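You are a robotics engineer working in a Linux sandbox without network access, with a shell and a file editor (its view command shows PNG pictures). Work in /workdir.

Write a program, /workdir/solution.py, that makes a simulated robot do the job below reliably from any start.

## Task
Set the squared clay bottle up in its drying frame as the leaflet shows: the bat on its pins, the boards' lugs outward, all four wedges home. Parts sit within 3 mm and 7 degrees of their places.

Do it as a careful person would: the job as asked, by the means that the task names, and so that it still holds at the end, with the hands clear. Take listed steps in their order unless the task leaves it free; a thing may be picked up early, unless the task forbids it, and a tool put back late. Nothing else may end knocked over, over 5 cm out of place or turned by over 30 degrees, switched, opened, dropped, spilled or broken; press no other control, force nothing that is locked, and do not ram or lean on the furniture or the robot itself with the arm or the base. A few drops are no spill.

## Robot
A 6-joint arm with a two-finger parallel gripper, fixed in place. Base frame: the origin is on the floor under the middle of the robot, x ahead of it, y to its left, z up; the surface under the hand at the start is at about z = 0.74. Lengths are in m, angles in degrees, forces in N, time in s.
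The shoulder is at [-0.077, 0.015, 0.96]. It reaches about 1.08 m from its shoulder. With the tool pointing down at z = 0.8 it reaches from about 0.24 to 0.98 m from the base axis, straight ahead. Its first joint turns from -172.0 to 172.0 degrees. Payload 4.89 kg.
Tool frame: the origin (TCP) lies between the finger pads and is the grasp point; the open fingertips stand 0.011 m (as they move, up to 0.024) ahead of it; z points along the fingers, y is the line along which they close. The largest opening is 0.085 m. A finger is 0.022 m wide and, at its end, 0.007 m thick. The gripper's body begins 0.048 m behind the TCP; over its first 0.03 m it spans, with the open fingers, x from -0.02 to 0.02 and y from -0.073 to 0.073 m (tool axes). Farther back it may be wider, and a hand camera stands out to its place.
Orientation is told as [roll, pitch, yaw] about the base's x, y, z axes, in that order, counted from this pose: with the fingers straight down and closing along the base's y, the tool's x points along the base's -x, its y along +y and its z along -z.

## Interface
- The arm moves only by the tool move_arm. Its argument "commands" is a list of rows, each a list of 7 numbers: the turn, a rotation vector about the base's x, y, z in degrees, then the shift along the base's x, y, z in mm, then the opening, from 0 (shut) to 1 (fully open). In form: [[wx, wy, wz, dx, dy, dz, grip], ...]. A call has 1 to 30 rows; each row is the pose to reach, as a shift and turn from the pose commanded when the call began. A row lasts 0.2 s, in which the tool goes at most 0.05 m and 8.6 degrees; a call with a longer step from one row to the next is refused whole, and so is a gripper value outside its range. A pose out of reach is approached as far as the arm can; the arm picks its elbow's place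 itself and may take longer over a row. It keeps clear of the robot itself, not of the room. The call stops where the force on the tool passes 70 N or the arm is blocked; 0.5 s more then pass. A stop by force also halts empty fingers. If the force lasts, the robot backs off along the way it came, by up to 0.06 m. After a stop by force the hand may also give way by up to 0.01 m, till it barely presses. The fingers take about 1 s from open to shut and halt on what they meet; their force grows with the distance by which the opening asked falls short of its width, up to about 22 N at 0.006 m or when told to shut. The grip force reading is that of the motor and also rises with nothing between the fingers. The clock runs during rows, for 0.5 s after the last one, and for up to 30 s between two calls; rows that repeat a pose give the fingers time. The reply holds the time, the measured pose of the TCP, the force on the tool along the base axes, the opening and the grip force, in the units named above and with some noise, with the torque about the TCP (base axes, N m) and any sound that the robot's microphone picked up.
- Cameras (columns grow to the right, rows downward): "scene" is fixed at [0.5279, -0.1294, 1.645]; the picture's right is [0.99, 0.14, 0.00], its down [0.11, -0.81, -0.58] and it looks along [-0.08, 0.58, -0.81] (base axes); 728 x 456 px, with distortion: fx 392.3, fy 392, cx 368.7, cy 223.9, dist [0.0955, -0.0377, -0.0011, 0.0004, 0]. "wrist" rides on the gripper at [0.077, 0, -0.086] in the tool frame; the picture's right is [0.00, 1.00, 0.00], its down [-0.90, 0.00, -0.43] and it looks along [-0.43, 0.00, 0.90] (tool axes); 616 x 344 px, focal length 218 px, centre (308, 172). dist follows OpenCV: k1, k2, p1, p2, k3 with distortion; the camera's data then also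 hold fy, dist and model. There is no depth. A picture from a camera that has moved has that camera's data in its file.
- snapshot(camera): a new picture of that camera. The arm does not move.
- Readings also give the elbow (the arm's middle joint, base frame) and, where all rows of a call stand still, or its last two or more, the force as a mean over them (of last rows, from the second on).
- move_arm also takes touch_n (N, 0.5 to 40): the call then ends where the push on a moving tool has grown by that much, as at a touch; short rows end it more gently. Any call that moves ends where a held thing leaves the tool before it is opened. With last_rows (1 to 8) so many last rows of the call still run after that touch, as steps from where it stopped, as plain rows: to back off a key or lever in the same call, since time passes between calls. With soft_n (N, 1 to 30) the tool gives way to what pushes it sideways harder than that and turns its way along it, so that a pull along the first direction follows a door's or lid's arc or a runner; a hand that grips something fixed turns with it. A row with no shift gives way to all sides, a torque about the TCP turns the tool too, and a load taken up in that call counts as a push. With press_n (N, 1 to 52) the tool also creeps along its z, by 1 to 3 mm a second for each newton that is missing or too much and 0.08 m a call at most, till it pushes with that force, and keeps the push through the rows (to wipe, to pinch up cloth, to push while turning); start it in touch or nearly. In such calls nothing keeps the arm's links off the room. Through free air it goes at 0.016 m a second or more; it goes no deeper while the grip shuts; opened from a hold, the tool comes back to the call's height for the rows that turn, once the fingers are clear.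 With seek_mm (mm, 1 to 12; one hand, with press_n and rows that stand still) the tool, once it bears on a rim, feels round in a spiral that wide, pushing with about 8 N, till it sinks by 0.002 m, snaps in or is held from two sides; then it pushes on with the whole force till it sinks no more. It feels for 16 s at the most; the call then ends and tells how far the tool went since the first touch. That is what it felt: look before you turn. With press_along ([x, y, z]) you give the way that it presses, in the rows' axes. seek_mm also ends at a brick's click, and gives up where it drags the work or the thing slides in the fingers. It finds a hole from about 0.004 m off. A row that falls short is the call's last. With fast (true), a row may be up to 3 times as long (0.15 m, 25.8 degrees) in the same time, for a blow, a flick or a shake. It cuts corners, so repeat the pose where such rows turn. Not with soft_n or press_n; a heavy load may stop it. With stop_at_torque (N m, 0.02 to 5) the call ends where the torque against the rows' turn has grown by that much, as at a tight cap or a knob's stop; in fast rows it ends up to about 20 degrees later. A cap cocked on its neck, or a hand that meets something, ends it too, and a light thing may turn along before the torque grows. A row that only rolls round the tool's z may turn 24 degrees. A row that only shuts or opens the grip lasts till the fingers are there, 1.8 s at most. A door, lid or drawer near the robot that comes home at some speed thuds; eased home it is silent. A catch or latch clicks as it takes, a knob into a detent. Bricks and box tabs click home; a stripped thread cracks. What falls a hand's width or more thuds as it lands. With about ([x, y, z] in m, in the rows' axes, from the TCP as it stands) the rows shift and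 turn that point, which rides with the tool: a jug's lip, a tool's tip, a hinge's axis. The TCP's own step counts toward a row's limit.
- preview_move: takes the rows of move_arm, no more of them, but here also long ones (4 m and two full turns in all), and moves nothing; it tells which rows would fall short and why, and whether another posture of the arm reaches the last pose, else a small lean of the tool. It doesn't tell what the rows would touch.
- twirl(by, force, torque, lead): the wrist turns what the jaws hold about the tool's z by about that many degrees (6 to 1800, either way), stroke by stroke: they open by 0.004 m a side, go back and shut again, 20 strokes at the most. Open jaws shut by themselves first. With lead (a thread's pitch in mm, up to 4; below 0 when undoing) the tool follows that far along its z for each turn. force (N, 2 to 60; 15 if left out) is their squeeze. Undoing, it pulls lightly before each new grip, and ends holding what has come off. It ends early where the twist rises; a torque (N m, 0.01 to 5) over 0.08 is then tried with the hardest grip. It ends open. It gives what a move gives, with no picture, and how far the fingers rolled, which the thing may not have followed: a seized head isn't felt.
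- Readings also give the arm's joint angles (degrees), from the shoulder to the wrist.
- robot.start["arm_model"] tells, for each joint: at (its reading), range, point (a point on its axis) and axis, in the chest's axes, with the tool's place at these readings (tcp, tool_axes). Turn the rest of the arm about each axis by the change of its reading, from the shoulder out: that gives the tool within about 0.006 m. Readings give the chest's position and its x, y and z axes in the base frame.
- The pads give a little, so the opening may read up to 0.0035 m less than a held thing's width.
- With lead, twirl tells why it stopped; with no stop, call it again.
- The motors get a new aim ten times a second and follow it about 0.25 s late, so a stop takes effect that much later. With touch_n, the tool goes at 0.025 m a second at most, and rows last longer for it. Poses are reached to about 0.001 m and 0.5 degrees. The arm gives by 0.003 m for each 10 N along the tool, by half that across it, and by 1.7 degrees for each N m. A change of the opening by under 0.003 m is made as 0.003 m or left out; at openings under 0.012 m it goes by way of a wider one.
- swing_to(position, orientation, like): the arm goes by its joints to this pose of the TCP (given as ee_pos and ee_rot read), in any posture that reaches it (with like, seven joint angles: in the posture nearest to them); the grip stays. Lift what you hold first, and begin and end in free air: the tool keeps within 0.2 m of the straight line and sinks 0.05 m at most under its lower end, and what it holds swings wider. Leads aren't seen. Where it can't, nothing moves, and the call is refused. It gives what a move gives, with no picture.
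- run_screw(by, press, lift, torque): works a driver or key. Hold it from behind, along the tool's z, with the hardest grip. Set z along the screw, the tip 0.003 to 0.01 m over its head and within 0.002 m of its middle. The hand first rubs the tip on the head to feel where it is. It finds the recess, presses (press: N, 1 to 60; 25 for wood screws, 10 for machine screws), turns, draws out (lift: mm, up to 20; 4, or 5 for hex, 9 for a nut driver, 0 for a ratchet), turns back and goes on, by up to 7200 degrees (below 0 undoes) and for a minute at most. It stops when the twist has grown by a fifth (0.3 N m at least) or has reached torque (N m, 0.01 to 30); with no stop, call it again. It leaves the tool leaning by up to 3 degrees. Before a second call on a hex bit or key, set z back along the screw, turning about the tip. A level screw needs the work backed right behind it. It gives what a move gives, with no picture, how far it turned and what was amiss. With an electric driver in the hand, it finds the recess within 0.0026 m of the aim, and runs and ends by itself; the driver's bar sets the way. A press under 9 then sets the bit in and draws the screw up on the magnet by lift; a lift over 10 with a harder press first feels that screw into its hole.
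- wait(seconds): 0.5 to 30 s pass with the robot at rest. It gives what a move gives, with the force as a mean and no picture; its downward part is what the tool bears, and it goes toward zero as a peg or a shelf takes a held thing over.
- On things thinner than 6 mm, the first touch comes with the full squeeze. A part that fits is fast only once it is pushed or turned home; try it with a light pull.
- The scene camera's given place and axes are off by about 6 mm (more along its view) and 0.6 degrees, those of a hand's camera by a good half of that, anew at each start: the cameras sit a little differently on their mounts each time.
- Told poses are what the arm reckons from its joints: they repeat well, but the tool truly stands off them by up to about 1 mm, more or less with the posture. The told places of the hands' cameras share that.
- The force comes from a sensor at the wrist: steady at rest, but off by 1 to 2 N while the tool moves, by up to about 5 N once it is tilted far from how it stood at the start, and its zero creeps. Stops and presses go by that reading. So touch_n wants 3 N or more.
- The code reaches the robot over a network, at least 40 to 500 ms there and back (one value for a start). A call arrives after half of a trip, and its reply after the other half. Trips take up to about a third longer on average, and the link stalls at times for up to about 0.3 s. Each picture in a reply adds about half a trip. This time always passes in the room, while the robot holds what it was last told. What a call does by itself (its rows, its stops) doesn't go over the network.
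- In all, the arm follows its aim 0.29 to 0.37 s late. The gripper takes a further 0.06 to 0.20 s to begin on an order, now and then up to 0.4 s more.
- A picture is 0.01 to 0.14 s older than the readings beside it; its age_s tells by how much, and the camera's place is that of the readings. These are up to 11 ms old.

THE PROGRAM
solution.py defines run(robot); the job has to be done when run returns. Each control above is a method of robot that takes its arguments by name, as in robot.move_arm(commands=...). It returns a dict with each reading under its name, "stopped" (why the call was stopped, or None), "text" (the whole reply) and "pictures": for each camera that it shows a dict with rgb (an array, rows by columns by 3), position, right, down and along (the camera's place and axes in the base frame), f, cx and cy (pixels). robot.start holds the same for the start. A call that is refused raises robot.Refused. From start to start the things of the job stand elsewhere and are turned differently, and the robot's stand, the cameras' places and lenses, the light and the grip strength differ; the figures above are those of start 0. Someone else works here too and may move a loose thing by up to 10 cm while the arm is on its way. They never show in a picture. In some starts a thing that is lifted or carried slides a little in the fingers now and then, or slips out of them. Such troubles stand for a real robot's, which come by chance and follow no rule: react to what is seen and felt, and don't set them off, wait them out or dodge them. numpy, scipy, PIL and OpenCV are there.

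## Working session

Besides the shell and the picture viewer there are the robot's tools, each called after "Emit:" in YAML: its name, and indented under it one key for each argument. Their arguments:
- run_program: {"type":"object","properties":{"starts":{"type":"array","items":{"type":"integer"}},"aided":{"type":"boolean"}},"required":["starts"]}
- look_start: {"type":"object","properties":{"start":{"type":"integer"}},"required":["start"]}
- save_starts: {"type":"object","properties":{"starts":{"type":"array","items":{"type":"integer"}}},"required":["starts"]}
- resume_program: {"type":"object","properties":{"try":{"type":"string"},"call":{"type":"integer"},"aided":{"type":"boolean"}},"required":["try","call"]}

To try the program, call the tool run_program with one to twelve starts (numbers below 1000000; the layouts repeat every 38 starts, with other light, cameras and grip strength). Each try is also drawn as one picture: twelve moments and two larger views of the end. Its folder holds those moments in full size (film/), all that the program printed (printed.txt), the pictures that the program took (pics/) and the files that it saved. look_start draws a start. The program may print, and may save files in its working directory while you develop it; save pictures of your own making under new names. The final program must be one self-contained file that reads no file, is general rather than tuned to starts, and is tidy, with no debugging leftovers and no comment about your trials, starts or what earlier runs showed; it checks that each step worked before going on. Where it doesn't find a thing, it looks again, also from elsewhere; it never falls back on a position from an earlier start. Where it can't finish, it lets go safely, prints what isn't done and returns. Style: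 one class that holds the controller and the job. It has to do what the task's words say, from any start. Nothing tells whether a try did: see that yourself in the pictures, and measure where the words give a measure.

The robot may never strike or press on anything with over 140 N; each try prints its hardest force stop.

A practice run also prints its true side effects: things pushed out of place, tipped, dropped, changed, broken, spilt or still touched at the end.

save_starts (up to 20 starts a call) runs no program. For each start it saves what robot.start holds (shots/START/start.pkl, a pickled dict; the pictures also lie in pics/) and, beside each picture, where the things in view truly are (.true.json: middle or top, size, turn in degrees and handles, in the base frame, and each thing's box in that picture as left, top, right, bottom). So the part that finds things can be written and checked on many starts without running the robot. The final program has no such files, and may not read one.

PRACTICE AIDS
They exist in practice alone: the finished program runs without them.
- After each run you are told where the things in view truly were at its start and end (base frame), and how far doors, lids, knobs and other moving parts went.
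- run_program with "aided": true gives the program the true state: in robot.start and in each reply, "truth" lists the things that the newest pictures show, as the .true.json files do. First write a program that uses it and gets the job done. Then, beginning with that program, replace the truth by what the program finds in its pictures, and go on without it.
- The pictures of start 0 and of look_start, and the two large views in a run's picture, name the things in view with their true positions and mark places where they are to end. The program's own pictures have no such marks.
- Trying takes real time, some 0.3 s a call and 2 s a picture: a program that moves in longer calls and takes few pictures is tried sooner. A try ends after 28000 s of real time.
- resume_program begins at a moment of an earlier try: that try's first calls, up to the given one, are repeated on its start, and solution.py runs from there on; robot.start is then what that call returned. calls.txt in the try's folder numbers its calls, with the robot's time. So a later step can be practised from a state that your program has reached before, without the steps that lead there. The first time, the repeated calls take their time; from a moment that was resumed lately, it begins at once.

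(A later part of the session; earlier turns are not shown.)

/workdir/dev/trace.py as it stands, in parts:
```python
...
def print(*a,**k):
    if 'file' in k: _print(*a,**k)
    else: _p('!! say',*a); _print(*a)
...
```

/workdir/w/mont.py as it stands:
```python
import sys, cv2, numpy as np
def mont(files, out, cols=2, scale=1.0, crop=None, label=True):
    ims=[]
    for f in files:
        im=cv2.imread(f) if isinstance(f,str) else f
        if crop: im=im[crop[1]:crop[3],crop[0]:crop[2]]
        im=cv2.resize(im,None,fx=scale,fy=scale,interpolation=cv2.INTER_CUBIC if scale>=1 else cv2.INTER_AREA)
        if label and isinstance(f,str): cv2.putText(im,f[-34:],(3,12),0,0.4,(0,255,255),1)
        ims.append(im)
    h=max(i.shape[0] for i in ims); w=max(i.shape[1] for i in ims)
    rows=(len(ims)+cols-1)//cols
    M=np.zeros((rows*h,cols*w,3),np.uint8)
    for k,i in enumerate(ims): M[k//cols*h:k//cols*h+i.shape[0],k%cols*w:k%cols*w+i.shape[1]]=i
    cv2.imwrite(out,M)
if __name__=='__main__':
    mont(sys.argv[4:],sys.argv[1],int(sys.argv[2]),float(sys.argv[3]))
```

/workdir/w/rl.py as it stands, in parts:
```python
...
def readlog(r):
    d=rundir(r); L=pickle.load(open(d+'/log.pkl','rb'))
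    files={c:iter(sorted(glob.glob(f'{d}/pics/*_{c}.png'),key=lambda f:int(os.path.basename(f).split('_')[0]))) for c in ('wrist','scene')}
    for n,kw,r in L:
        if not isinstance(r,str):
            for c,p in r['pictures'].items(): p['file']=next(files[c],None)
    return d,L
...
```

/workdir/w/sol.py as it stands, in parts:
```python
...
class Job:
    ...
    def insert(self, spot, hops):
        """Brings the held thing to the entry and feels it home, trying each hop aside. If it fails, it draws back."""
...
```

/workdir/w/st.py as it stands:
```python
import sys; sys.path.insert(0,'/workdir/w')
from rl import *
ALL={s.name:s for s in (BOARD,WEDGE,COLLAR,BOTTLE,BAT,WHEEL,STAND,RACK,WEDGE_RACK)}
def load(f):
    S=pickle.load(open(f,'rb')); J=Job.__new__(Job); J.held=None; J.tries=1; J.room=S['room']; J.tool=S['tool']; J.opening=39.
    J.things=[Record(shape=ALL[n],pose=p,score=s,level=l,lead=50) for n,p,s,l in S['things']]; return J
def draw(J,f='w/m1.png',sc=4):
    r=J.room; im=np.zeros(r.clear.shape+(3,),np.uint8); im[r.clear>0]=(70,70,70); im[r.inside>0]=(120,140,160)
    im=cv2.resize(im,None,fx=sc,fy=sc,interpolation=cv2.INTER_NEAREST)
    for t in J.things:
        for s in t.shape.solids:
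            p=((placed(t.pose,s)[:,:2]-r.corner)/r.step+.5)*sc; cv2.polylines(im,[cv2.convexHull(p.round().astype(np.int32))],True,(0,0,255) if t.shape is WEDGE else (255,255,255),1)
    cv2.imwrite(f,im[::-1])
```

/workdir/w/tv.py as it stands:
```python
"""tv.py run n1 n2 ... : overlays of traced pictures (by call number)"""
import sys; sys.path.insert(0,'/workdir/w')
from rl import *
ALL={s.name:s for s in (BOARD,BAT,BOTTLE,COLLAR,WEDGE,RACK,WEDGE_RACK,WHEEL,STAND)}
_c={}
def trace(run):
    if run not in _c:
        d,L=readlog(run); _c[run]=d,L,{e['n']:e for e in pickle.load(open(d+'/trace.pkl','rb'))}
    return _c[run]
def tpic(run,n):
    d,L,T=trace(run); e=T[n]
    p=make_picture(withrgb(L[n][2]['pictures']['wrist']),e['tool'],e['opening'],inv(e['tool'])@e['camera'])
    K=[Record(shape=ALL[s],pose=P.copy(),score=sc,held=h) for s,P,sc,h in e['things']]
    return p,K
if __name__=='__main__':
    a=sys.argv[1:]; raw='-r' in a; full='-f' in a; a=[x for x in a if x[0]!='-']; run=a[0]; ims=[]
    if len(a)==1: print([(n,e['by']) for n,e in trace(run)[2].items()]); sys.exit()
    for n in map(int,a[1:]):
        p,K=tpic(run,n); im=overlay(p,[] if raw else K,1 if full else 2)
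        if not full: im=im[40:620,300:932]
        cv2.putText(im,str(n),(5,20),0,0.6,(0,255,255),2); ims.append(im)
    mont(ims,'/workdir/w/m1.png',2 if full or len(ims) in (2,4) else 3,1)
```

View /workdir/runs/030_start2007/film.png

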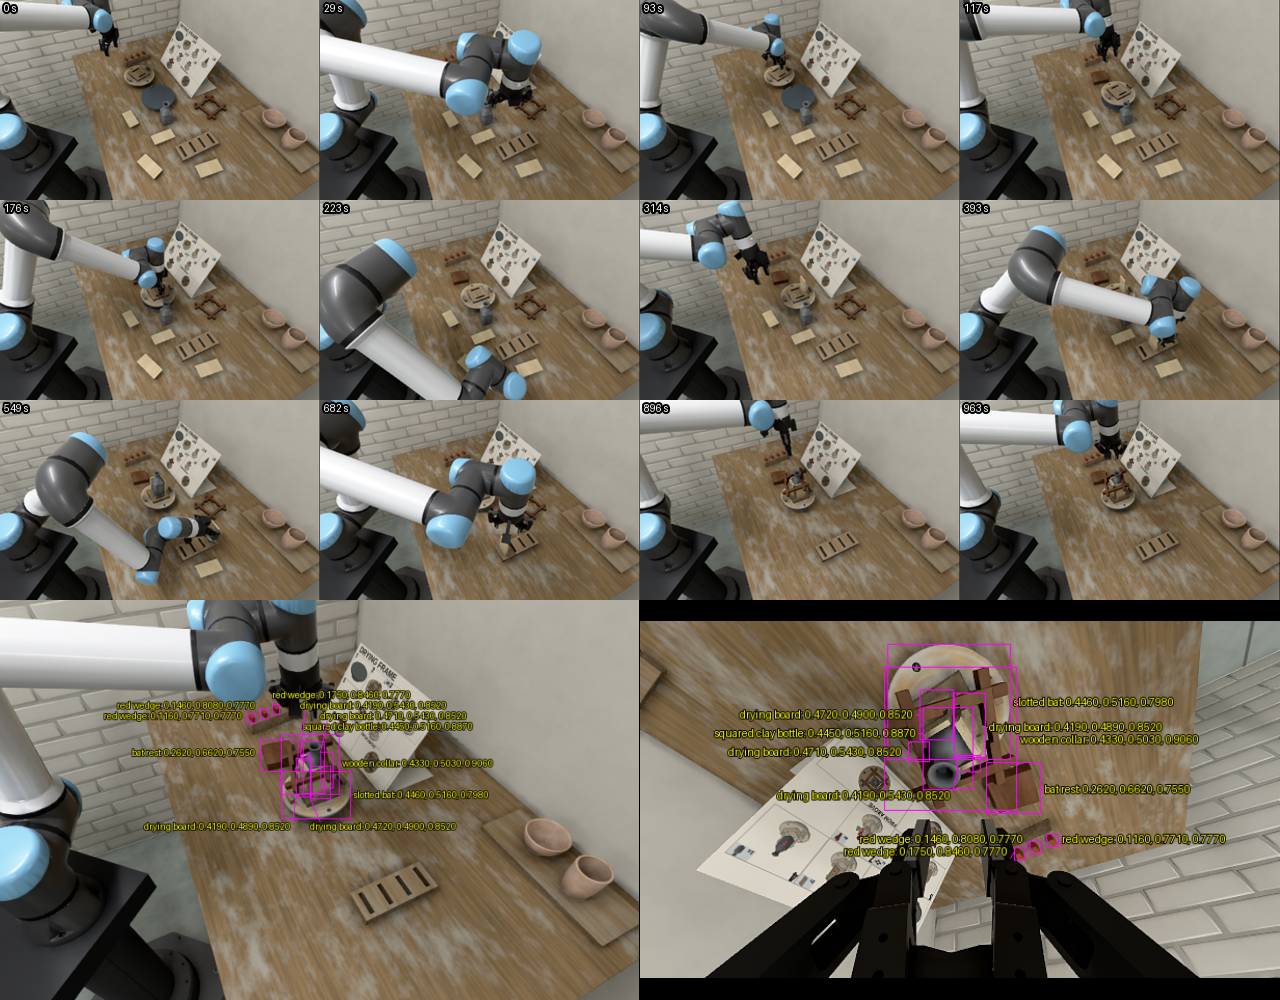

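```bash
cd /workdir && cat w/t_mc.py && cat dev/trace.py | head -80 && cat w/zoom.py
```

```text
import sys; sys.path.insert(0,'/workdir/w')
from st import *
def scene(f,upto):
    J=load(f); bat=J.all(BAT)[0]; J.all(STAND)[0].pose=shift(*bat.pose[:2,3],740)@turn(z=bearing(bat.pose[:,0])-25)
    for st in STEPS[:upto]:
        t=[k for k in J.loose() if k.shape is st.shape][0]; sp=J.places_of(st)[0]; t.pose=sp.anchor.pose@sp.pose
        if st.shape is BAT and t.pose[:2,1]@t.pose[:2,3]<0: t.pose=t.pose@turn(z=180)
    return J
def sim(J,t,st,n=7):
    o=[]
    for it in range(n):
        J.tries=it+1; p=J.plan([t],st); O=J.others(t)
        if p is None:
            p=drag_plan(t,J.things,J.room)
            if p: o.append('DRAG%s%.0f'%('' if p.press else 'push',norm(p.way))); t.pose=shift(*p.way)@t.pose; continue
            return o+['NONE']
        spot=p.places[np.argmin(placing_costs(p.grasp.tool,p.grasp.opening,p.places,O,J.room))]
        o.append(getattr(spot.anchor.shape,'name','table')+('/slide' if len(p.out)>1 else '')); t.pose=spot.anchor.pose@spot.pose
        if J.sitter(st): return o
    return o+['LOOP']
def drop(J,t,rng,ends,beds,zs):
    while True:
        a=ends[rng.integers(len(ends))]; w=middle(J.all(WHEEL)[0]); c=a+(w-a)*rng.uniform(0,1)+rng.normal(0,55,3)
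        z=zs[rng.integers(len(zs))]; bed=beds[rng.integers(len(beds))]
        if z and not 62<norm((c-w)[:2])<92: continue
        pose=turn(z=rng.uniform(0,360))@shift(z=z)@bed; t.pose=shift(*(c-placed(pose,t.shape.middle[None])[0])[:2])@pose
        pts=placed(t.pose,t.shape.points)+[0,0,.8]
        if 0.2<gaps(pts,J.others(t)).min()<25 and look_up(J.room,J.room.inside,pts).min()>0: return
if __name__=='__main__':
    kind=sys.argv[1]; F=sorted(glob.glob('/workdir/w/state_*.pkl'))
    for seed in (range(int(sys.argv[2]),int(sys.argv[3])) if len(sys.argv)==4 else map(int,sys.argv[3:])):
        rng=np.random.default_rng(seed); f=F[seed%len(F)]; t0=time.time()
        if kind=='wedge':
            J=scene(f,10); t=J.loose()[0]; st=STEPS[10]; drop(J,t,rng,[middle(J.all(WEDGE_RACK)[0])],WEDGE.beds[:2]*3+WEDGE.beds[2:5],[0,0,0,54.3])
        else:
            J=scene(f,5); t=[k for k in J.loose() if k.shape is BOARD][0]; st=STEPS[5]; drop(J,t,rng,[middle(J.all(RACK)[0])]*3+[middle(J.all(STAND)[0])],BOARD.beds[:2]*4+[shift(z=767)@turn(y=90)],[0])
        d='r%.0f z%.0f up%s gap %.0f'%(norm((middle(t)-middle(J.all(WHEEL)[0]))[:2]),lowest(t),t.pose[2,:3].round().astype(int),gaps(placed(t.pose,t.shape.points),J.others(t)).min())
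        o=sim(J,t,st); print(seed,f[-6:-4],d,o,'%.0fs'%(time.time()-t0),flush=True)
import traceback as _tb
_F=open('trace.txt','w'); _J=Record(job=None,pics=[],robot=None,truth={},t0=0)
def _p(*a): print('[%d t%.0f]'%(_J.robot.n,_J.robot.last.get('t',0) if 't' in _J.robot.last else _J.t0),*a,flush=True,file=_F)
def _pose(T): return '(%.1f %.1f %.1f | %s)'%(*T[:3,3],' '.join('%.1f'%v for v in Rotation.from_matrix(T[:3,:3]).as_rotvec(degrees=True)))
def _rel(A,B):
    return _pose(inv(A)@B)
def _state(job): return [(t.shape.name,t.pose.copy(),getattr(t,'score',0),t is job.held) for t in job.things]
def _wrap(name,after=None,before=None):
    if not hasattr(Job,name): return
    f=getattr(Job,name)
    def g(self,*a,**k):
        c=before(self,*a,**k) if before else None
        try: r=f(self,*a,**k)
        finally:
            for p in _J.pics[::-1][:14]:
                if name not in('snap','read','send','follow','feel') and p['open']:
                    p['by']=name; p['open']=name in('look','fit_hold','confirm','lose')
                    if 'picture' in p: p['tool'],p['camera']=p['picture'].tool,p['picture'].camera
                    p['things']=[(n,p['tool']@self.grip.hold if h else T,sc,h) for n,T,sc,h in _state(self)]
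                    if not p['open']: p.pop('picture',None)
        if after: after(self,r,c,*a,**k)
        return r
    setattr(Job,name,g)
def _snap(s,r,c):
    _J.pics.append(dict(n=_J.robot.n,picture=r,open=True,things=_state(s),by='',tool=r.tool,camera=r.camera,opening=r.opening))
def _read(s,r,c,reply): _J.t0=reply['t']
_wrap('snap',_snap); _wrap('read',_read)
def _th(t): return '%s%s %.2f L%.0f t%.0f%s'%(t.shape.name,middle(t).round().astype(int).tolist(),getattr(t,'score',0),getattr(t,'lead',0),np.degrees(np.arccos(np.clip(t.pose[2,2],-1,1))),'' if getattr(t,'level',1) else '~')
_wrap('advance',before=lambda s,st:_p('=====',st.name))
_wrap('add_missing',lambda s,r,c,*a:_p('found',', '.join(_th(t) for t in s.things if not among(t,c)),'| missing',[(a.name,n) for a,n in s.missing()]),lambda s,*a:list(s.things))
_wrap('refit',lambda s,r,c,t,*a,**k:_p('refit',r,_th(t),'moved',_rel(c,t.pose)),lambda s,t,*a,**k:t.pose.copy())
def _hm(s,r,c,t,p):
    tr=Record(shape=t.shape,pose=t.pose); O=[o for o in s.things if o is not t]; fit(tr,[p],O,SEATED,reaches=(3,1.5))
    _p('  there %.2f n%d'%agreement(tr,[p],O),'of %.2f'%t.score,'!! MOVED' if r else '')
_wrap('has_moved',_hm)
_wrap('weigh',lambda s,r,c:(_p('  weight %.2f'%(r-_J.w),'!!' if r-_J.w>1.9 else '') if s.held else setattr(_J,'w',r)))
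_wrap('look',lambda s,r,c,t,d,h,sl:_p('  !! views',len(r),'of',len(h)) if len(r)<len(h) else None)
_wrap('inspect'); _wrap('set_opening'); _wrap('notice_moves')
_wrap('lose',before=lambda s,t,*a:_p('!! lose',_th(t)))
_wrap('search',before=lambda s:_p('!! search',s.last_seen.round()))
_wrap('set_aside',before=lambda s,*a:_p('!! set aside',*a))
_wrap('take',before=lambda s,plan,*a:_p('take',plan.thing.shape.name,'cost %.1f'%plan.cost,'to',getattr(plan.places[0].anchor.shape,'name','!! table'),'grasp',_pose(plan.grasp.tool),'out',len(plan.out)))
def _tip(s,a,b):
    d=inv(shift(z=12))@b@inv(a)@shift(z=12); return _pose(d)
def _mh(s,r,c,spot):
    same,slid=_J.fits[-2:]; ch=apart(same.pose,s.held.pose)[1]>1e-6
    _p('  hold same %.2f slid %.2f'%(same.score,slid.score),_rel(same.pose,slid.pose),'chg',_rel(c,s.grip.hold),'w%.1f'%s.width,('!! SLID' if apart(same.pose,slid.pose)[1]>1.3 else 'slid') if ch else ''); _J.fits=[]
_J.fits=[]
_wrap('fit_hold',lambda s,r,c,*a:_J.fits.append(r))
_wrap('measure_hold',_mh,lambda s,*a:s.grip.hold.copy())
_wrap('edges_kept',lambda s,r,c,p:_p('  kept %.2f of %d'%(r,np.isfinite(s.grip.edges).sum()),'!!' if r<.5 else ''))
_wrap('check_anchor',lambda s,r,c,a,p:_p('  anchor %.2f n%d'%agreement(a,[p],s.things),'%.1fd/%.1f'%apart(c,a.pose),'!!') if a.shape and a.shape is not WHEEL and (apart(c,a.pose)[1]>1.2 or agreement(a,[p],s.things)[0]<.35) else None,lambda s,a,p:a.pose.copy())
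_wrap('insert',lambda s,r,c,spot,h:_p('  insert',getattr(spot.anchor.shape,'name','floor'),len(h),r,'short %.1f'%s.short_of(spot),'' if r else '!!'))
_wrap('drag',lambda s,r,c,p:_p('!! dragged',s.tool[:3,3].round(),s.force),lambda s,p:_p('!! drag',_th(p.thing),p.way.round(),_pose(p.tool)))
_wrap('move_away',before=lambda s,t:_p('!! move away',_th(t)))
_wrap('make_room',before=lambda s,t:_p('!! make room',_th(t)))
def _feel(s,r,c,poses,*a,**k):
    d=apart(poses[-1],s.tool)[1]
    if not r and (d>5.5 or a): _p('  feel',a,'left %.1f'%d,'!!' if d>6.5 else '')
_wrap('feel',_feel)
def _cf(s,r,c,t,st,P):
    a,d=s.misses(t,st); _p('confirm',st.name,'%.1fd/%.1f s%.2f'%(a,d,t.score),'' if t.level else '!! RIVAL','!!' if a>4 or d>2.2 else '')
_wrap('confirm',_cf)
_print=print
def print(*a,**k):
    if 'file' in k: _print(*a,**k)
    else: _p('!! say',*a); _print(*a)
_run=run
def run(robot):
    _J.robot=robot=_Logged(robot); t=_time.time()
    try: _run(robot)
    except Exception as e: _p(_tb.format_exc()[-1500:]); print(repr(e))
    finally:
        _p('end; real %.0f s, cpu %.0f s, pictures %d, MB %d'%(_time.time()-t,_time.process_time(),len(_J.pics),__import__('resource').getrusage(0).ru_maxrss//1024)); robot.save()
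        if type(robot.r).__name__!='Replay':
            with open('trace.pkl','wb') as f: _pickle.dump([{k:p[k] for k in('n','by','things','tool','camera','opening')} for p in _J.pics],f)
"""zoom.py run:n:x,y,z[:half] ... raw + overlay crops round a point"""
import sys; sys.path.insert(0,'/workdir/w')
from tv import *
ims=[]
for a in sys.argv[1:]:
    run,n,pt,*h=a.split(':'); p,K=tpic(run,int(n)); pt=np.array(eval(pt),float)
    uv,dep=project(p,pt[None]); half=int(float(h[0] if h else 80)*p.f/dep[0]); sc=max(1,int(np.ceil(200/half)))
    for k in ([],K):
        im=overlay(p,k,sc,gain=1.15); c=(uv[0]*sc).astype(int); H=half*sc
        im=cv2.copyMakeBorder(im,H,H,H,H,cv2.BORDER_CONSTANT)[c[1]:c[1]+2*H,c[0]:c[0]+2*H]
        im=cv2.resize(im,(380,380),interpolation=cv2.INTER_AREA); cv2.putText(im,run[-2:]+' '+n,(5,20),0,0.6,(0,255,255),2); ims.append(im)
mont(ims,'/workdir/w/m1.png',4,1)
```

```bash
cd /workdir && cat src/a_base.py
```

```text
"""Sets the squared clay bottle up in its drying frame.

Order of work, as on the leaflet: bat, two boards, bottle, two boards, collar, four wedges.
Everything is found with the wrist camera, by fitting the parts' edges to its pictures.
Each move is: look closely, grip, see how the part sits in the fingers, feel it home, and look whether it is there.
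Boards that lie on the table are first stood up in their rack. What has been moved or has slipped is looked for again.
Lengths are in mm, angles in degrees, poses are 4 x 4 matrices in the robot's base frame.
"""
from contextlib import suppress
from functools import lru_cache
from itertools import cycle, islice, product
from types import SimpleNamespace as Record

import cv2
import numpy as np
from numpy.linalg import inv, norm
from scipy.optimize import least_squares
from scipy.spatial import ConvexHull
from scipy.spatial.transform import Rotation

TABLE, STAND_TOP = 740.0, 770.0
UP = np.array([0.0, 0.0, 1.0])


# ---------------------------------------------------------------- poses

def frame(axes, origin):
    pose = np.eye(4)
    pose[:3, :3], pose[:3, 3] = axes, origin
    return pose


def shift(x=0.0, y=0.0, z=0.0):
    return frame(np.eye(3), (x, y, z))


def turn(x=0.0, y=0.0, z=0.0):
    """The pose that is turned by this rotation vector."""
    return frame(cv2.Rodrigues(np.radians([float(x), float(y), float(z)]))[0], 0.0)


def placed(pose, points):
    """Points of a pose's own frame, seen from outside it. Takes a stack of poses too."""
    return points @ np.swapaxes(pose[..., :3, :3], -1, -2) + pose[..., None, :3, 3]


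def unit(vectors):
    return vectors / (norm(vectors, axis=-1, keepdims=True) + 1e-12)


def bearing(vector):
    return np.degrees(np.arctan2(vector[1], vector[0]))


def polar(radius, azimuth, z=TABLE):
    return np.array([radius * np.cos(np.radians(azimuth)), radius * np.sin(np.radians(azimuth)), z])


def difference(start, end):
    """The turn and the shift, along the base's axes, that lead from one pose to another."""
    spin = Rotation.from_matrix(end[:3, :3] @ start[:3, :3].T).as_rotvec(degrees=True)
    return spin, end[:3, 3] - start[:3, 3]


def apart(start, end):
    """Angle and distance between two poses."""
    return tuple(norm(part) for part in difference(start, end))


def line(start, end, step, angle=7.5):
    """Evenly spaced poses after start, up to end."""
    spin, way = difference(start, end)
    count = int(np.ceil(max(norm(way) / step, norm(spin) / angle, 1e-6)))
    return [frame(turn(*spin * share)[:3, :3] @ start[:3, :3], start[:3, 3] + way * share)
            for share in np.arange(1, count + 1) / count]


def polyline(corners, step, angle=7.5):
    return [pose for start, end in zip(corners, corners[1:]) for pose in line(start, end, step, angle)]


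# ---------------------------------------------------------------- the arm

DOWN = turn(y=180)
SHOULDER = np.array([60.0, 0.0, 960.0])
UPPER_ARM, FOREARM, SIDE_STEP, WRIST_STEP, HAND = 425.0, 392.0, 134.0, 100.0, 242.0
JOINT_LOW = np.array([-165.0, -14.0, 14.0, -62.0, 20.0, -174.0])
JOINT_HIGH = np.array([165.0, 108.0, 157.0, 250.0, 150.0, 174.0])
FULLY_OPEN = 85.0


def posture(tools):
    """Inverse kinematics, elbow up, for a stack of tool poses."""
    tools = np.asarray(tools).reshape(-1, 4, 4)
    x, y, z, tcp = (tools[:, :3, k] for k in range(4))
    wrist = tcp - HAND * z - SHOULDER
    reach = np.maximum(np.hypot(wrist[:, 0], wrist[:, 1]), SIDE_STEP)
    swing = np.arctan2(wrist[:, 1], wrist[:, 0]) - np.arcsin(SIDE_STEP / reach)
    ahead = np.stack([np.cos(swing), np.sin(swing), 0 * swing], 1)
    left = np.cross(UP, ahead)
    link = unit(np.cross(z, left))
    knee = wrist - WRIST_STEP * link
    out, high = (knee * ahead).sum(1), knee[:, 2]
    cosine = np.clip((out ** 2 + high ** 2 - UPPER_ARM ** 2 - FOREARM ** 2) / (2 * UPPER_ARM * FOREARM), -1, 1)
    bend = np.arccos(cosine)
    lean = np.arctan2(out, high) - np.arctan2(FOREARM * np.sin(bend), UPPER_ARM + FOREARM * cosine)
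    pitch = np.arctan2(-link[:, 2], (link * ahead).sum(1))
    side = np.arccos(np.clip((z * left).sum(1), -1, 1))
    roll = np.arctan2((link * y).sum(1), -(link * x).sum(1))
    joints = np.degrees(np.stack([swing, lean, bend, lean + bend - pitch, side, roll], 1))
    elbow = UPPER_ARM * (np.sin(lean)[:, None] * ahead + np.cos(lean)[:, None] * UP)
    cuff = knee - SIDE_STEP * left
    spine = [wrist + 90 * z, wrist + 45 * z, wrist, wrist - 15 * z, (wrist + knee) / 2, knee, knee - 12 * link,
             (knee + cuff) / 2, cuff] + [cuff + (elbow - cuff) * share for share in (0.15, 0.3, 0.5)]
    return Record(slack=np.minimum(joints - JOINT_LOW, JOINT_HIGH - joints).min(1),
                  angles=np.degrees(np.stack([swing, pitch, side, roll], 1)), spine=np.stack(spine, 1) + SHOULDER)


def tool_axes(swing, pitch, side, roll):
    """The tool's axes for the four angles that posture() gives."""
    return (turn(z=swing) @ turn(y=pitch) @ turn(x=90 - side) @ DOWN @ turn(z=roll))[:3, :3]


def arc(start, end, bow=0.0):
    """Poses from start to end, round the base, that keep the wrist's joints within their ranges."""
    angles = posture([start, end]).angles
    radii = [norm(pose[:2, 3]) for pose in (start, end)]
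    azimuths = [bearing(pose[:2, 3]) for pose in (start, end)]
    length = norm(end[:3, 3] - start[:3, 3]) + 2 * abs(bow)
    count = int(np.ceil(max(length / 12, np.abs(angles[1] - angles[0]).sum() / 4, 1)))
    poses = []
    for share in np.arange(1, count + 1) / count:
        def mix(a, b):
            return a + (b - a) * share
        spot = polar(mix(*radii) + bow * np.sin(np.pi * share), mix(*azimuths), mix(start[2, 3], end[2, 3]))
        poses.append(frame(tool_axes(*mix(*angles)), spot))
    return poses


def fingertip(opening):
    """How far the fingertips stand ahead of the TCP."""
    return float(np.interp(opening, [0, 13, 28, 42, 54, 60, 72, 85], [23.9, 24, 23.5, 22.2, 19.9, 18.9, 15.5, 10.7]))


def box(x0, x1, y0, y1, z0, z1):
    return np.array(list(product((x0, x1), (y0, y1), (z0, z1))), float)


def finger_boxes(opening):
    half, tip = opening / 2, fingertip(opening)
    one = [box(-11, 11, half, half + 7.5, tip - 39, tip),
           box(-10, 10, half + 5, half + 13.5, tip - 39, tip - 7),
           box(-10, 10, half + 5, half + 24, tip - 45, tip - 30),
           box(-20, 20, half - 6, half + 38, tip - 60, tip - 39),
           box(-20, 20, 20, min(73, half + 46), -90, tip - 55)]
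    return one + [corners * [1, -1, 1] for corners in one]


@lru_cache(None)
def hand_points(opening):
    """Points on the skin of the fingers, the gripper's body and its cameras, in the tool's frame."""
    rigid = [box(-20, 20, -25, 25, -90, -48), box(-34, 34, -34, 34, -150, -85),
             box(62, 99, -22, 22, -114, -76), box(34, 62, -15, 15, -125, -100), box(-52, -30, -17, 17, -120, -72)]
    points = []
    for corners in finger_boxes(opening) + rigid:
        low, high = corners.min(0), corners.max(0)
        pitch = 7.5 if high[2] > 0 else 16
        grid = np.array(list(product(*(np.linspace(a, b, int(np.ceil((b - a) / pitch)) + 1)
                                       for a, b in zip(low, high)))))
        on_faces = (np.isclose(grid, low) | np.isclose(grid, high)).sum(1)
        points.append(grid[(on_faces > 1) | np.isclose(grid[:, 2], high[2])])
    return np.concatenate(points)


# ---------------------------------------------------------------- the parts' shapes

def ring(radius, z, x=0.0, sides=24):
    angles = (np.arange(sides) + 0.5) * 2 * np.pi / sides
    radius = radius / np.cos(np.pi / sides)
    return np.stack([x + radius * np.cos(angles), radius * np.sin(angles), np.full(sides, float(z))], 1)


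def drum(radius, z0, z1, top_radius=None, x=0.0, sides=24):
    return np.concatenate([ring(radius, z0, x, sides), ring(top_radius or radius, z1, x, sides)])


def oblong(x0, x1, y0, y1, z):
    return np.array([[x0, y0, z], [x1, y0, z], [x1, y1, z], [x0, y1, z]], float)


def squircle(half, power, z):
    points = ring(1.0, z, sides=32)
    points[:, :2] *= half / norm(points[:, :2], power, axis=1, keepdims=True)
    return points


def depth_in(shape, points):
    """Distance of points from a shape, negative inside it; a little short off its corners."""
    if len(points) > 2000:
        return np.concatenate([depth_in(shape, batch) for batch in np.array_split(points, len(points) // 2000 + 1)])
    return np.maximum.reduceat(shape.planes[:, :3] @ points.T + shape.planes[:, 3:], shape.first).min(0)


def make_shape(name, solids, marks=(), unseen=(), pitch=3.0, crease=0.8):
    """A rigid body of convex solids, with points along its edges. Marks are outlines on level faces."""
    planes, edges = [], []
    for index, corners in enumerate([*solids, *unseen]):
        hull = ConvexHull(corners)
        planes.append(np.unique(hull.equations.round(5), axis=0))
        for face, others in enumerate(hull.neighbors if index < len(solids) else ()):
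            for k, other in enumerate(others):
                normals = hull.equations[[face, other], :3]
                if other > face and normals[0] @ normals[1] < 0.9995:
                    edges.append((*corners[np.delete(hull.simplices[face], k)], *normals, False))
    edges += [(a, b, UP, UP, True) for loop in marks for a, b in zip(loop, np.roll(loop, -1, 0))]
    shape = Record(name=name, solids=list(solids), pitch=pitch,
                   planes=np.concatenate(planes), first=np.cumsum([0] + [len(p) for p in planes[:-1]]))
    samples = []
    for a, b, one, other, mark in edges:
        count = max(1, round(norm(b - a) / pitch))
        samples += [(a + (b - a) * (k + 0.5) / count, unit(b - a), one, other, [mark] * 3) for k in range(count)]
    samples = np.random.default_rng(0).permutation(np.array(samples, float))
    points, along, one, other, mark = samples.transpose(1, 0, 2)
    mark = mark[:, 0] > 0
    out, across = unit(one + other), unit(one - other)
    free = [depth_in(shape, points + 0.3 * (out + sign * 1.6 * across)) > 0 for sign in (1, -1)]
    covered = depth_in(shape, points + 0.3 * out) < 0
    keep = mark | np.where(covered, free[0] != free[1], free[0] & free[1])
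    lift = 0.4 * np.where(covered[:, None], np.where(free[0][:, None], across, -across), out)
    shape.points, shape.along, shape.one, shape.other = points[keep], along[keep], one[keep], other[keep]
    shape.lifted = (points + lift)[keep]
    shape.sharp = (mark | ((one * other).sum(1) < crease))[keep]
    everything = np.concatenate([*solids, *unseen])
    shape.low, shape.high = everything.min(0), everything.max(0)
    shape.middle = (shape.low + shape.high) / 2
    shape.radius = norm(everything - shape.middle, axis=1).max()
    between = (shape.points + np.roll(shape.points, 1, 0)) / 2
    shape.inner = between[np.argsort(depth_in(shape, between))[:40]]
    return shape


def section(half_width, y0, y1, z):
    return oblong(-half_width, half_width, y0, y1, z)


PIN_RADIUS, SLOT_RADIUS, SLOT_DEPTH, BAT_HEIGHT = 85.0, 33.9, 18.0, 27.0
BOARD_WIDTH, BOARD_HEIGHT, LUG_TOP = 54.0, 116.0, 92.0
COLLAR_HEIGHT, HEAD_HEIGHT, BOTTLE_HEIGHT = 16.0, 20.0, 150.0
RACK_SLOTS, RACK_FLOOR = (-78.0, -26.0, 26.0, 78.0), 8.0
WEDGE_SLOTS, WEDGE_RACK_HEIGHT = (-72.0, -24.0, 24.0, 72.0), 44.0

# A board's origin is the middle of its foot, a wedge's the top of its blade; both have y outward.
BOARD = make_shape("board", [
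    np.concatenate([section(25.5, -3.5, 3.5, 0), section(27, -5, 5, 2.5), section(27, -5, 5, 108),
                    section(27, -5, 1.75, 115.6)]),
    box(15, 26, 5, 13, 83, 91.6), box(-26, -15, 5, 13, 83, 91.6)], pitch=2.5, crease=0.9)
WEDGE = make_shape("wedge", [box(-13.95, 13.95, 0.2, 12.4, -0.4, 19.35),
                             np.concatenate([section(10, 0.2, 6.4, -0.4), section(7.55, 0, 1.4, -34.6)])], pitch=1.5)
COLLAR = make_shape("collar", [placed(turn(z=90 * k), box(*sides, 0, COLLAR_HEIGHT)) for k in range(4) for sides in (
    (45.15, 53.5, -74, 74), (39.7, 45.15, 10.6, 74), (39.7, 45.15, -74, -10.6))])
BOTTLE = make_shape("bottle", [
    np.concatenate([squircle(26, 6, 0), squircle(28, 6, 4), squircle(28, 6, 88), squircle(21, 2.5, 106),
                    ring(13, 121)]),
    drum(13, 121, 140),
    np.concatenate([ring(13, 140), ring(17.5, 146), ring(18.2, 147.7), ring(17.5, 149.3), ring(15.8, BOTTLE_HEIGHT)])],
    pitch=2.5)
# The bat's origin is the top of its plinth; its holes, and the wheel's pins, lie on the x axis.
BAT = make_shape(
    "bat",
    [drum(100, -BAT_HEIGHT, -SLOT_DEPTH, sides=64), box(-51, 51, -51, 51, -SLOT_DEPTH, 0),
     box(-20, 20, 76, 88, -SLOT_DEPTH, -0.5), box(-20, 20, -88, -76, -SLOT_DEPTH, -0.5)],
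    marks=[mark for side in (1, -1) for mark in (
        oblong(side * 28.45, side * 39.3, -27.7, 27.7, 0), ring(6.1, -SLOT_DEPTH, side * PIN_RADIUS))])
PINS = make_shape("pins", [drum(4.8, 0, 14.5, 2.6, side * PIN_RADIUS, 16) for side in (1, -1)], pitch=1.0)
WHEEL = make_shape("wheel", [drum(97.6, -10, 0, sides=64), *PINS.solids], unseen=[drum(60, -45, -10, sides=12)],
                   pitch=1.5)
STAND = make_shape("stand", [box(-50, 50, -50, 50, 0, STAND_TOP - TABLE)])
RACK = make_shape("board rack", [box(-38, 38, -100, 100, 0, 26)],
                  marks=[section(28, y - 5.8, y + 5.8, 26) for y in RACK_SLOTS])
WEDGE_RACK = make_shape("wedge rack", [box(-22, 22, -95, 95, 0, WEDGE_RACK_HEIGHT)],
                        marks=[section(10.4, y, y + 6.3, WEDGE_RACK_HEIGHT) for y in WEDGE_SLOTS])
```

```bash
cd /workdir && cat w/replay.py; echo ------; cat w/st.py; echo ------; cat w/rl.py; echo -----; cat w/t_search.py; ls w/state_*; cat build.py; cat dev/log.py
```

```text
"""replay.py run [stop] [-own] : runs the current (or the run's own) program on the logged replies; leaves Job in J"""
import sys,os,pickle,resource; sys.path.insert(0,'/workdir/w')
from rl import readlog,withrgb,rundir
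class Stop(BaseException): pass
class Replay:
    class Refused(Exception): pass
    def __init__(s,run,stop=10**9,verbose=False):
        s.d,s.L=readlog(run); s.i=0; s.stop=min(stop,len(s.L)-1); s.start=s._r(0); s.v=verbose; s.rss=0
    def _r(s,i):
        r=s.L[i][2]; return {**r,'pictures':{c:withrgb(p) for c,p in r['pictures'].items() if p.get('file')}}
    def __getattr__(s,name):
        def call(**kw):
            s.i+=1
            m=resource.getrusage(resource.RUSAGE_SELF).ru_maxrss//1024
            if s.v and m>s.rss+20: print('call',s.i,'rss',m); s.rss=m
            if s.i>s.stop or s.L[s.i][0]!=name: print('stop at',s.i,name); raise Stop
            return s._r(s.i)
        return call
def replay(run,stop=10**9,own=False,verbose=False):
    g={'__name__':'solution'}; os.makedirs('/tmp/rp',exist_ok=True); os.chdir('/tmp/rp')
    f=rundir(run)+'/solution.py' if own else '/workdir/solution.py'
    exec(compile(open(f).read(),f,'exec'),g)
    init=g['Job'].__init__
    def keep(self,robot): g['J']=self; init(self,robot)
    g['Job'].__init__=keep
    try: g['run'](Replay(run,stop,verbose))
    except Stop: pass
    os.chdir('/workdir'); return g
if __name__=='__main__':
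    a=[x for x in sys.argv[1:] if x[0]!='-']; replay(a[0],int(a[1]) if a[1:] else 10**9,'-own' in sys.argv,True)
------
import sys; sys.path.insert(0,'/workdir/w')
from rl import *
ALL={s.name:s for s in (BOARD,WEDGE,COLLAR,BOTTLE,BAT,WHEEL,STAND,RACK,WEDGE_RACK)}
def load(f):
    S=pickle.load(open(f,'rb')); J=Job.__new__(Job); J.held=None; J.tries=1; J.room=S['room']; J.tool=S['tool']; J.opening=39.
    J.things=[Record(shape=ALL[n],pose=p,score=s,level=l,lead=50) for n,p,s,l in S['things']]; return J
def draw(J,f='w/m1.png',sc=4):
    r=J.room; im=np.zeros(r.clear.shape+(3,),np.uint8); im[r.clear>0]=(70,70,70); im[r.inside>0]=(120,140,160)
    im=cv2.resize(im,None,fx=sc,fy=sc,interpolation=cv2.INTER_NEAREST)
    for t in J.things:
        for s in t.shape.solids:
            p=((placed(t.pose,s)[:,:2]-r.corner)/r.step+.5)*sc; cv2.polylines(im,[cv2.convexHull(p.round().astype(np.int32))],True,(0,0,255) if t.shape is WEDGE else (255,255,255),1)
    cv2.imwrite(f,im[::-1])
------
import sys,pickle,glob,json,os,time; sys.path.insert(0,'/workdir/w')
from sol import *
import sol
from mont import mont
np.set_printoptions(precision=2, suppress=True, linewidth=170)
def rundir(r): return r if r.startswith('/') else sorted(glob.glob(f'/workdir/runs/*{r}'))[-1]
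def readlog(r):
    d=rundir(r); L=pickle.load(open(d+'/log.pkl','rb'))
    files={c:iter(sorted(glob.glob(f'{d}/pics/*_{c}.png'),key=lambda f:int(os.path.basename(f).split('_')[0]))) for c in ('wrist','scene')}
    for n,kw,r in L:
        if not isinstance(r,str):
            for c,p in r['pictures'].items(): p['file']=next(files[c],None)
    return d,L
def withrgb(p): return {**p,'rgb':cv2.imread(p['file'])[...,::-1].copy()}
def eepose(r): return frame(Rotation.from_euler('xyz',r['ee_rot'],degrees=True).as_matrix()@DOWN[:3,:3],np.array(r['ee_pos'])*1e3)
def truth_pose(t):
    c=np.array(t['centre'])*1e3; n=t['name']; Y=turn(z=t['yaw'])
    if n=='drying board': return 'board',shift(*c)@Y@turn(x=t.get('tilt',0))@turn(z=180)@shift(0,-4,-58)
    if n=='slotted bat': return 'bat',shift(*c)@Y@shift(z=13.5)
    if n=='squared clay bottle': return 'bottle',shift(*c)@Y@shift(z=-75)
    if n=='wooden collar': return 'collar',shift(*c)@Y@shift(z=-8)
    if n=='red wedge': return 'wedge',shift(*c)@Y@turn(z=180)@shift(0,-6.3,7)
    if n=='board rack': return 'rack',shift(*c)@Y@shift(z=-13)
    if n=='wedge rack': return 'wedge rack',shift(*c)@Y@shift(z=-22)
    return n,shift(*c)@Y
def survey_pics(r,n=13):
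    d,L=readlog(r); P=[]; truth={}
    for i,(nm,kw,rep) in enumerate(L):
        if isinstance(rep,str): continue
        if len(P)>=n: break
        for t in rep.get('truth') or []: truth[(t['name'],tuple(t['centre']))]=t
        if nm=='snapshot':
            data=withrgb(rep['pictures']['wrist']); p=make_picture(data,T,85.,MOUNT); p.told=told_camera(data); P.append(p)
        elif 'ee_pos' in rep: T=eepose(rep)
    offs=np.array([np.concatenate(difference(p.told,p.tool@MOUNT)) for p in P]); off=offs.mean(0)
    for p in P: p.tool=tool_from_camera(p.told,off); set_mount(p,MOUNT)
    return P,[truth_pose(t) for t in truth.values()],offs
def cached(r):
    d=rundir(r); P,tr,offs=survey_pics(r); f=d+'/cal.pkl'
    if not os.path.exists(f): pickle.dump((calibrate(P[1:]),740.),open(f,'wb'))
    m,tz=pickle.load(open(f,'rb'))
    for p in P: set_mount(p,m)
    return P,tr,tz
SETS=lambda:[os.path.dirname(f) for f in sorted(glob.glob('/workdir/runs/01[01]_*/log.pkl'),key=lambda f:int(f.split('start')[1].split('/')[0]))]
SH={'board':BOARD,'bat':BAT,'bottle':BOTTLE,'collar':COLLAR,'wedge':WEDGE,'rack':RACK,'wedge rack':WEDGE_RACK}
def nameof(t): return [k for k,v in {**SH,'wheel':WHEEL,'stand':STAND}.items() if v is t.shape][0]
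def overlay(p,things,sc=1,focus=None,size=300,gain=1.2):
    im=np.clip(p.rgb[...,::-1]*gain,0,255).astype(np.uint8); lo=np.zeros(2,int)
    if focus is not None:
        uv=project(p,placed(focus.pose,focus.shape.points))[0]; c=np.clip((uv.min(0)+uv.max(0))/2,0,[615,343]); r=min(170,max(np.ptp(uv,axis=0))/2+8)
        lo=np.maximum(c-r,0).astype(int); im=im[lo[1]:int(c[1]+r),lo[0]:int(c[0]+r)]; sc=size/(2*r)
    im=cv2.resize(im,None,fx=sc,fy=sc,interpolation=cv2.INTER_CUBIC)
    for t in things:
        s=outline(t,p,things,1.6 if sc>1.5 else 3)
        if len(s.index)<1: continue
        o,m=snap_to_edges(s,1.5); m=m*np.exp(-.5*(o/.7)**2)
        for u,k in zip((s.pixels-lo+.5)*sc-.5,m): cv2.circle(im,tuple((u*16).astype(int)),8,(0,255,0) if k>.4 else (255,0,255),-1,cv2.LINE_AA,4)
    return im
def old22(run):
    X=[0.0083,0.0371,-0.0588,-1.1533,0.4767,5.3777]; m=shift(*X[3:])@MOUNT@turn(*X[:3])
    log=[e for e in pickle.load(open(f'/workdir/runs/{run}/log.pkl','rb')) if e['cam']=='wrist']; P=[]
    for e in log:
        p=make_picture(e['pic'],eepose(e['read']),e['read']['grip_width']*1e3,MOUNT); p.told=told_camera(e['pic']); p.name=e['name']; P.append(p)
    off=np.mean([np.concatenate(difference(p.told,p.tool@MOUNT)) for p in P],0)
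    for p in P: p.tool=tool_from_camera(p.told,off); set_mount(p,m)
    return P

def alt_board(T):
    c=placed(T,np.array([[0,4,58.]]))[0]; tilt=np.degrees(np.arccos(T[2,2])); Y=turn(z=bearing(-T[:,0]))
    return shift(*c)@Y@turn(x=-tilt)@turn(z=180)@shift(0,-4,-58)
-----
"""re-runs the finder on every logged search (first group of pictures), with the map as it was"""
import sys,re; sys.path.insert(0,'/workdir/w')
from rl import *
ALL={s.name:s for s in (BOARD,WEDGE,COLLAR,BOTTLE,BAT,WHEEL,STAND,RACK,WEDGE_RACK)}
def th(t): return '%s%s %.2f t%.0f r%.0f%s'%(t.shape.name,middle(t).round().astype(int).tolist(),t.score,np.degrees(np.arccos(t.pose[2,2])),np.degrees(np.arcsin(abs(t.pose[2,0]))),'' if t.level else '~')
for run in sys.argv[1:]:
    d,L=readlog(run); T={t['n']:t for t in pickle.load(open(d+'/trace.pkl','rb'))}; txt=open(d+'/trace.txt').read().split('\n')
    for i,l in enumerate(txt):
        m=re.match(r'\[(\d+) .*!! search \[(.*)\]',l)
        if not m: continue
        n0=int(m[1]); spot=np.array(m[2].split(),float); f=[x for x in txt[i:] if '] found' in x][0]; n1=int(re.match(r'\[(\d+)',f)[1])
        E=[T[n] for n in sorted(T) if n0<n<=n1]
        if not E: continue
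        P=[make_picture(withrgb(L[e['n']][2]['pictures']['wrist']),e['tool'],e['opening'],inv(e['tool'])@e['camera']) for e in E]
        new=[(a,np.array(eval(b))) for a,b in re.findall(r'([a-z][a-z ]*)(\[[-\d, ]+\])',f.split('found ')[1].split('|')[0])]
        K=[Record(shape=ALL[n],pose=p,score=s,level=True) for n,p,s,h in E[-1]['things']]
        K=[k for k in K if not any(k.shape.name==a.strip() and norm(middle(k)-b)<2 for a,b in new)]
        t=time.time(); F=edge_fields(P,spot,190); o=[]
        for shape,c in COUNTS:
            c-=sum(k.shape is shape for k in K)
            if c>0:
                for x in find(shape,c,K,P,F,True): settle(x,nearest_pictures(P,middle(x)),K); o.append(th(x))
        print(run,n0,'%.0fs'%(time.time()-t),o,'| was',f.split('found ')[1].split('|')[0],flush=True)
w/state_0.pkl
w/state_10.pkl
w/state_11.pkl
w/state_13.pkl
w/state_15.pkl
w/state_17.pkl
w/state_18.pkl
w/state_21.pkl
w/state_22.pkl
w/state_3.pkl
w/state_7.pkl
w/state_9.pkl
import sys,glob
parts=sorted(glob.glob('/workdir/src/[a-y]_*.py'))
s=''.join(open(p).read() for p in parts)
open('/workdir/w/sol.py','w').write(s)
for tail in sys.argv[1:]: s+='\n\n'+open(f'/workdir/dev/{tail}.py').read()
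open('/workdir/solution.py','w').write(s); print(len(s.splitlines()),'lines')
import pickle as _pickle, time as _time
cv2.setNumThreads(1)
np.set_printoptions(precision=2, suppress=True, linewidth=170)
class _Logged:
    def __init__(s, robot):
        s.r=robot; s.Refused=robot.Refused; s.start=robot.start; s.n=0; s.L=[]; s.extra=[]
        s._put('start',{},robot.start)
    def _put(s,name,kw,r):
        s.last=r
        s.L.append((name,kw,r if isinstance(r,str) else {**r,'pictures':{c:{k:v for k,v in p.items() if k!='rgb'} for c,p in r.get('pictures',{}).items()}}))
    def save(s):
        if type(s.r).__name__=='Replay': return
        with open('log.pkl','wb') as f: _pickle.dump(s.L,f)
    def __getattr__(s,name):
        def call(**kw):
            s.n+=1
            try: r=getattr(s.r,name)(**kw)
            except s.Refused as e: s._put(name,kw,str(e)); raise
            s._put(name,kw,r); return r
        return call
```

```bash
cd /workdir && python w/zoom.py 030_start2011:330:472,448,852:110 030_start2011:334:472,448,852:110 030_start2009:1006:277,693,746:130 030_start2012:1168:611,528,768:120 2>&1 | tail -3; python w/tv.py 030_start2011 | tr ',' '\n' | paste -sd, | grep -o "(3[2-5][0-9], '[a-z_]*')" | tr '\n' ' '; python w/tv.py 030_start2009 | grep -o "(\(9[5-9][0-9]\|100[0-9]\), '[a-z_]*')" | tr '\n' ' '; python w/tv.py 030_start2012 | grep -o "(11[5-8][0-9], '[a-z_]*')" | tr '\n' ' '
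```

```text
(320, 'has_moved') (330, 'add_missing') (332, 'add_missing') (334, 'add_missing') (337, 'refit') (340, 'refit') (343, 'add_missing') (345, 'add_missing') (347, 'add_missing') (349, 'add_missing') (352, 'refit') (354, 'refit') (357, 'add_missing') (359, 'add_missing') (951, 'add_missing') (954, 'refit') (957, 'refit') (960, 'refit') (963, 'refit') (966, 'has_moved') (973, 'add_missing') (975, 'add_missing') (977, 'add_missing') (980, 'refit') (983, 'refit') (986, 'refit') (989, 'refit') (992, 'has_moved') (999, 'add_missing') (1001, 'add_missing') (1003, 'add_missing') (1006, 'refit') (1009, 'refit') (1150, 'has_moved') (1155, 'add_missing') (1157, 'add_missing') (1159, 'add_missing') (1162, 'refit') (1165, 'refit') (1168, 'refit') (1171, 'refit') (1173, 'refit') (1176, 'refit') (1179, 'refit') (1182, 'has_moved') (1187, 'add_missing') (1189, 'add_missing') 
```

View /workdir/w/m1.png

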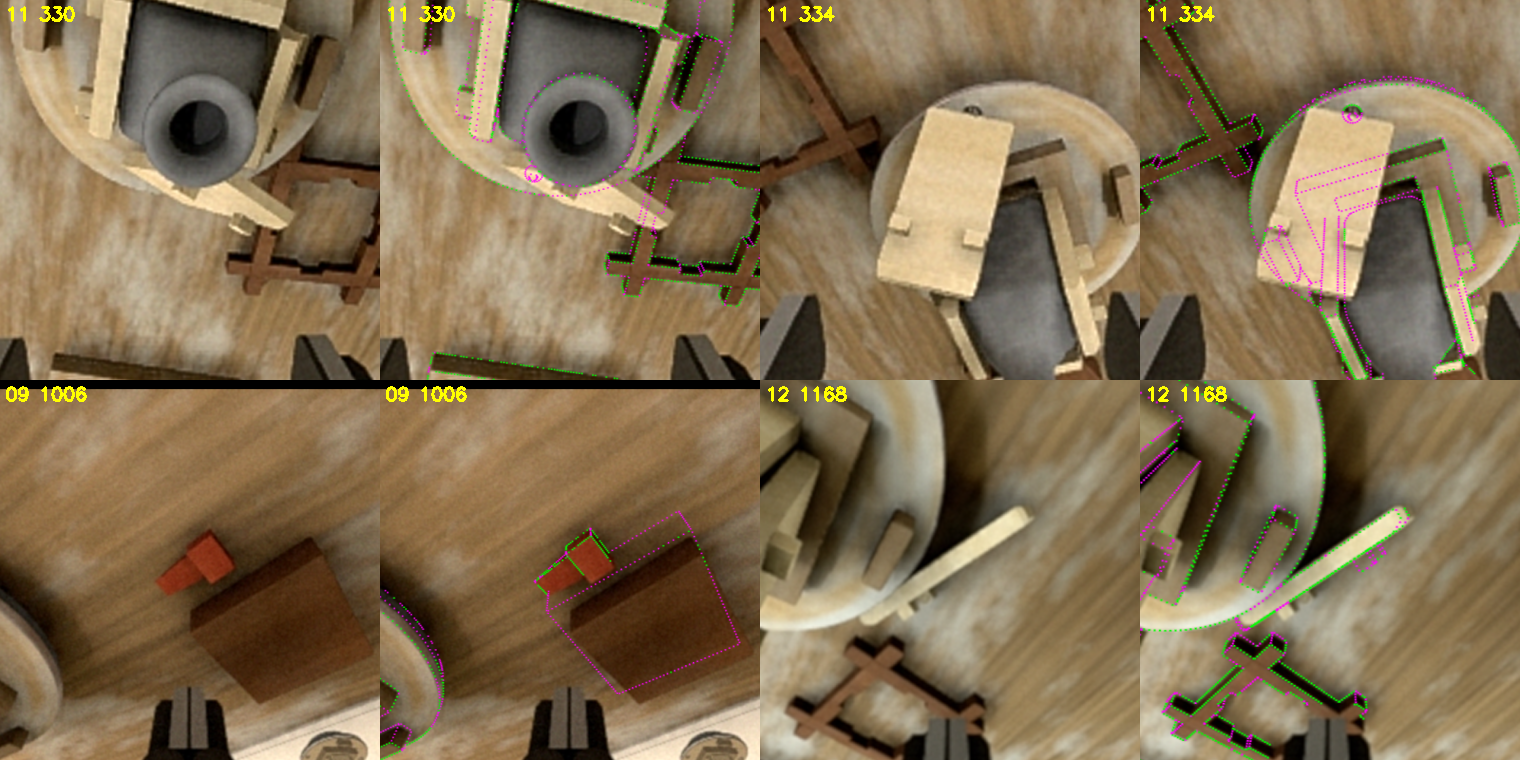

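```bash
cd /workdir && grep -nE '!!|found|take ' runs/030_start2009/trace.txt | sed -n '/t1[6-9][0-9][0-9]\]\|t2[0-3][0-9][0-9]\]/p' | cut -c1-190 | cut -d: -f2- | head -60; python - <<'EOF'
import sys; sys.path.insert(0,'/workdir/w')
from rl import *
d,L=readlog('030_start2009'); last=None
for i,(n,kw,r) in enumerate(L):
    if isinstance(r,str): continue
    for t in r.get('truth') or []:
        if t['name']=='bat rest':
            c=np.array(t['centre'])*1e3
            if last is None or norm(c-last)>1: print(i,c,t['yaw']); last=c
EOF
```

```text
[685 t1623] !! lose wedge[505, 684, 848] 0.58 L101 t80
[685 t1623] !! say Trying again: the wedge slipped out of the fingers.
[685 t1623] !! search [505. 684. 770.]
[691 t1636] found wedge[519, 665, 746] 0.49 L37 t90 | missing []
[697 t1658] take wedge cost 13.6 to !! table grasp (0.0 27.6 -2.0 | 54.3 -54.3 77.6) out 1
[723 t1706] take wedge cost 8.7 to wedge rack grasp (0.0 26.2 30.6 | 100.8 100.8 -41.8) out 1
[752 t1768] take wedge cost 7.0 to collar grasp (0.0 13.0 27.5 | 127.3 127.3 0.0) out 1
[787 t1849] take wedge cost 10.0 to !! table grasp (0.0 27.6 -2.0 | 54.3 -54.3 77.6) out 1
[815 t1909] take wedge cost 9.0 to wedge rack grasp (0.0 26.2 30.6 | 100.8 100.8 -41.8) out 1
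[828 t1946] !! lose wedge[244, 838, 834] 0.62 L108 t24
[828 t1946] !! say Trying again: (test) let the wedge fall.
[828 t1946] !! search [244. 838. 770.]
[834 t1958] found wedge[333, 884, 746] 0.57 L55 t90 | missing []
[840 t1976] take wedge cost 12.6 to !! table grasp (0.0 -14.5 10.9 | -78.0 -78.0 -63.2) out 1
[867 t2029] take wedge cost 9.0 to wedge rack grasp (0.0 -13.6 30.6 | -100.8 -100.8 -41.8) out 1
[884 t2063]   hold same 0.66 slid 0.74 (0.0 -0.1 2.0 | 0.6 -0.0 -0.0) chg (-0.1 0.0 2.0 | 0.7 0.4 -0.1) w28.1 !! SLID
[888 t2070] !! lose wedge[44, 801, 807] 0.55 L98 t0
[888 t2070] !! say Trying again: the wedge slipped out of the fingers.
[888 t2070] !! search [ 44. 801. 770.]
[896 t2090] found wedge[42, 800, 776] 0.48 L1 t0 | missing []
[902 t2107] take wedge cost 7.4 to collar grasp (0.0 13.0 27.5 | 127.3 -127.3 0.0) out 1
[937 t2181] !! make room wedge[274, 689, 755] 0.52 L73 t90~
[937 t2181] !! drag wedge[274, 689, 755] 0.52 L73 t90~ [-160.  -58.    0.] (260.0 694.6 794.6 | 56.7 -155.7 7.5)
[942 t2203]   feel () left 6.8 !!
[945 t2214] !! lose wedge[274, 689, 755] 0.52 L73 t90~
[945 t2214] !! dragged [110. 644. 850.] [-1.1 -1.  -0.3]
[945 t2214] !! search [162. 648. 770.]
[951 t2226] found wedge[274, 689, 754] 0.51 L39 t90~ | missing []
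[963 t2265] !! make room wedge[274, 689, 754] 0.54 L71 t91~
[963 t2265] !! drag wedge[274, 689, 754] 0.54 L71 t91~ [-160.  -58.    0.] (260.3 694.8 792.0 | 56.7 -155.7 7.5)
[971 t2296] !! lose wedge[274, 689, 754] 0.54 L71 t91~
[971 t2296] !! dragged [111. 645. 842.] [-1.3 -1.3 -0.4]
[971 t2296] !! search [162. 648. 770.]
[977 t2310] found wedge[275, 691, 755] 0.55 L25 t92~ | missing []
[989 t2340] !! make room wedge[276, 691, 753] 0.60 L58 t92~
[989 t2340] !! drag wedge[276, 691, 753] 0.60 L58 t92~ [-160.  -58.    0.] (255.6 693.9 780.4 | 56.7 -155.7 7.5)
[994 t2361]   feel () left 7.0 !!
[997 t2371] !! lose wedge[276, 691, 753] 0.60 L58 t92~
[997 t2371] !! dragged [106. 644. 836.] [-1.5 -1.  -0.4]
[997 t2371] !! search [164. 650. 770.]
[1003 t2384] found wedge[277, 693, 746] 0.48 L32 t90 | missing []
43 [296. 752. 755.] -43.0
968 [299. 756. 755.] -43.0
994 [300. 757. 755.] -43.0
995 [307. 770. 755.] -40.0
```

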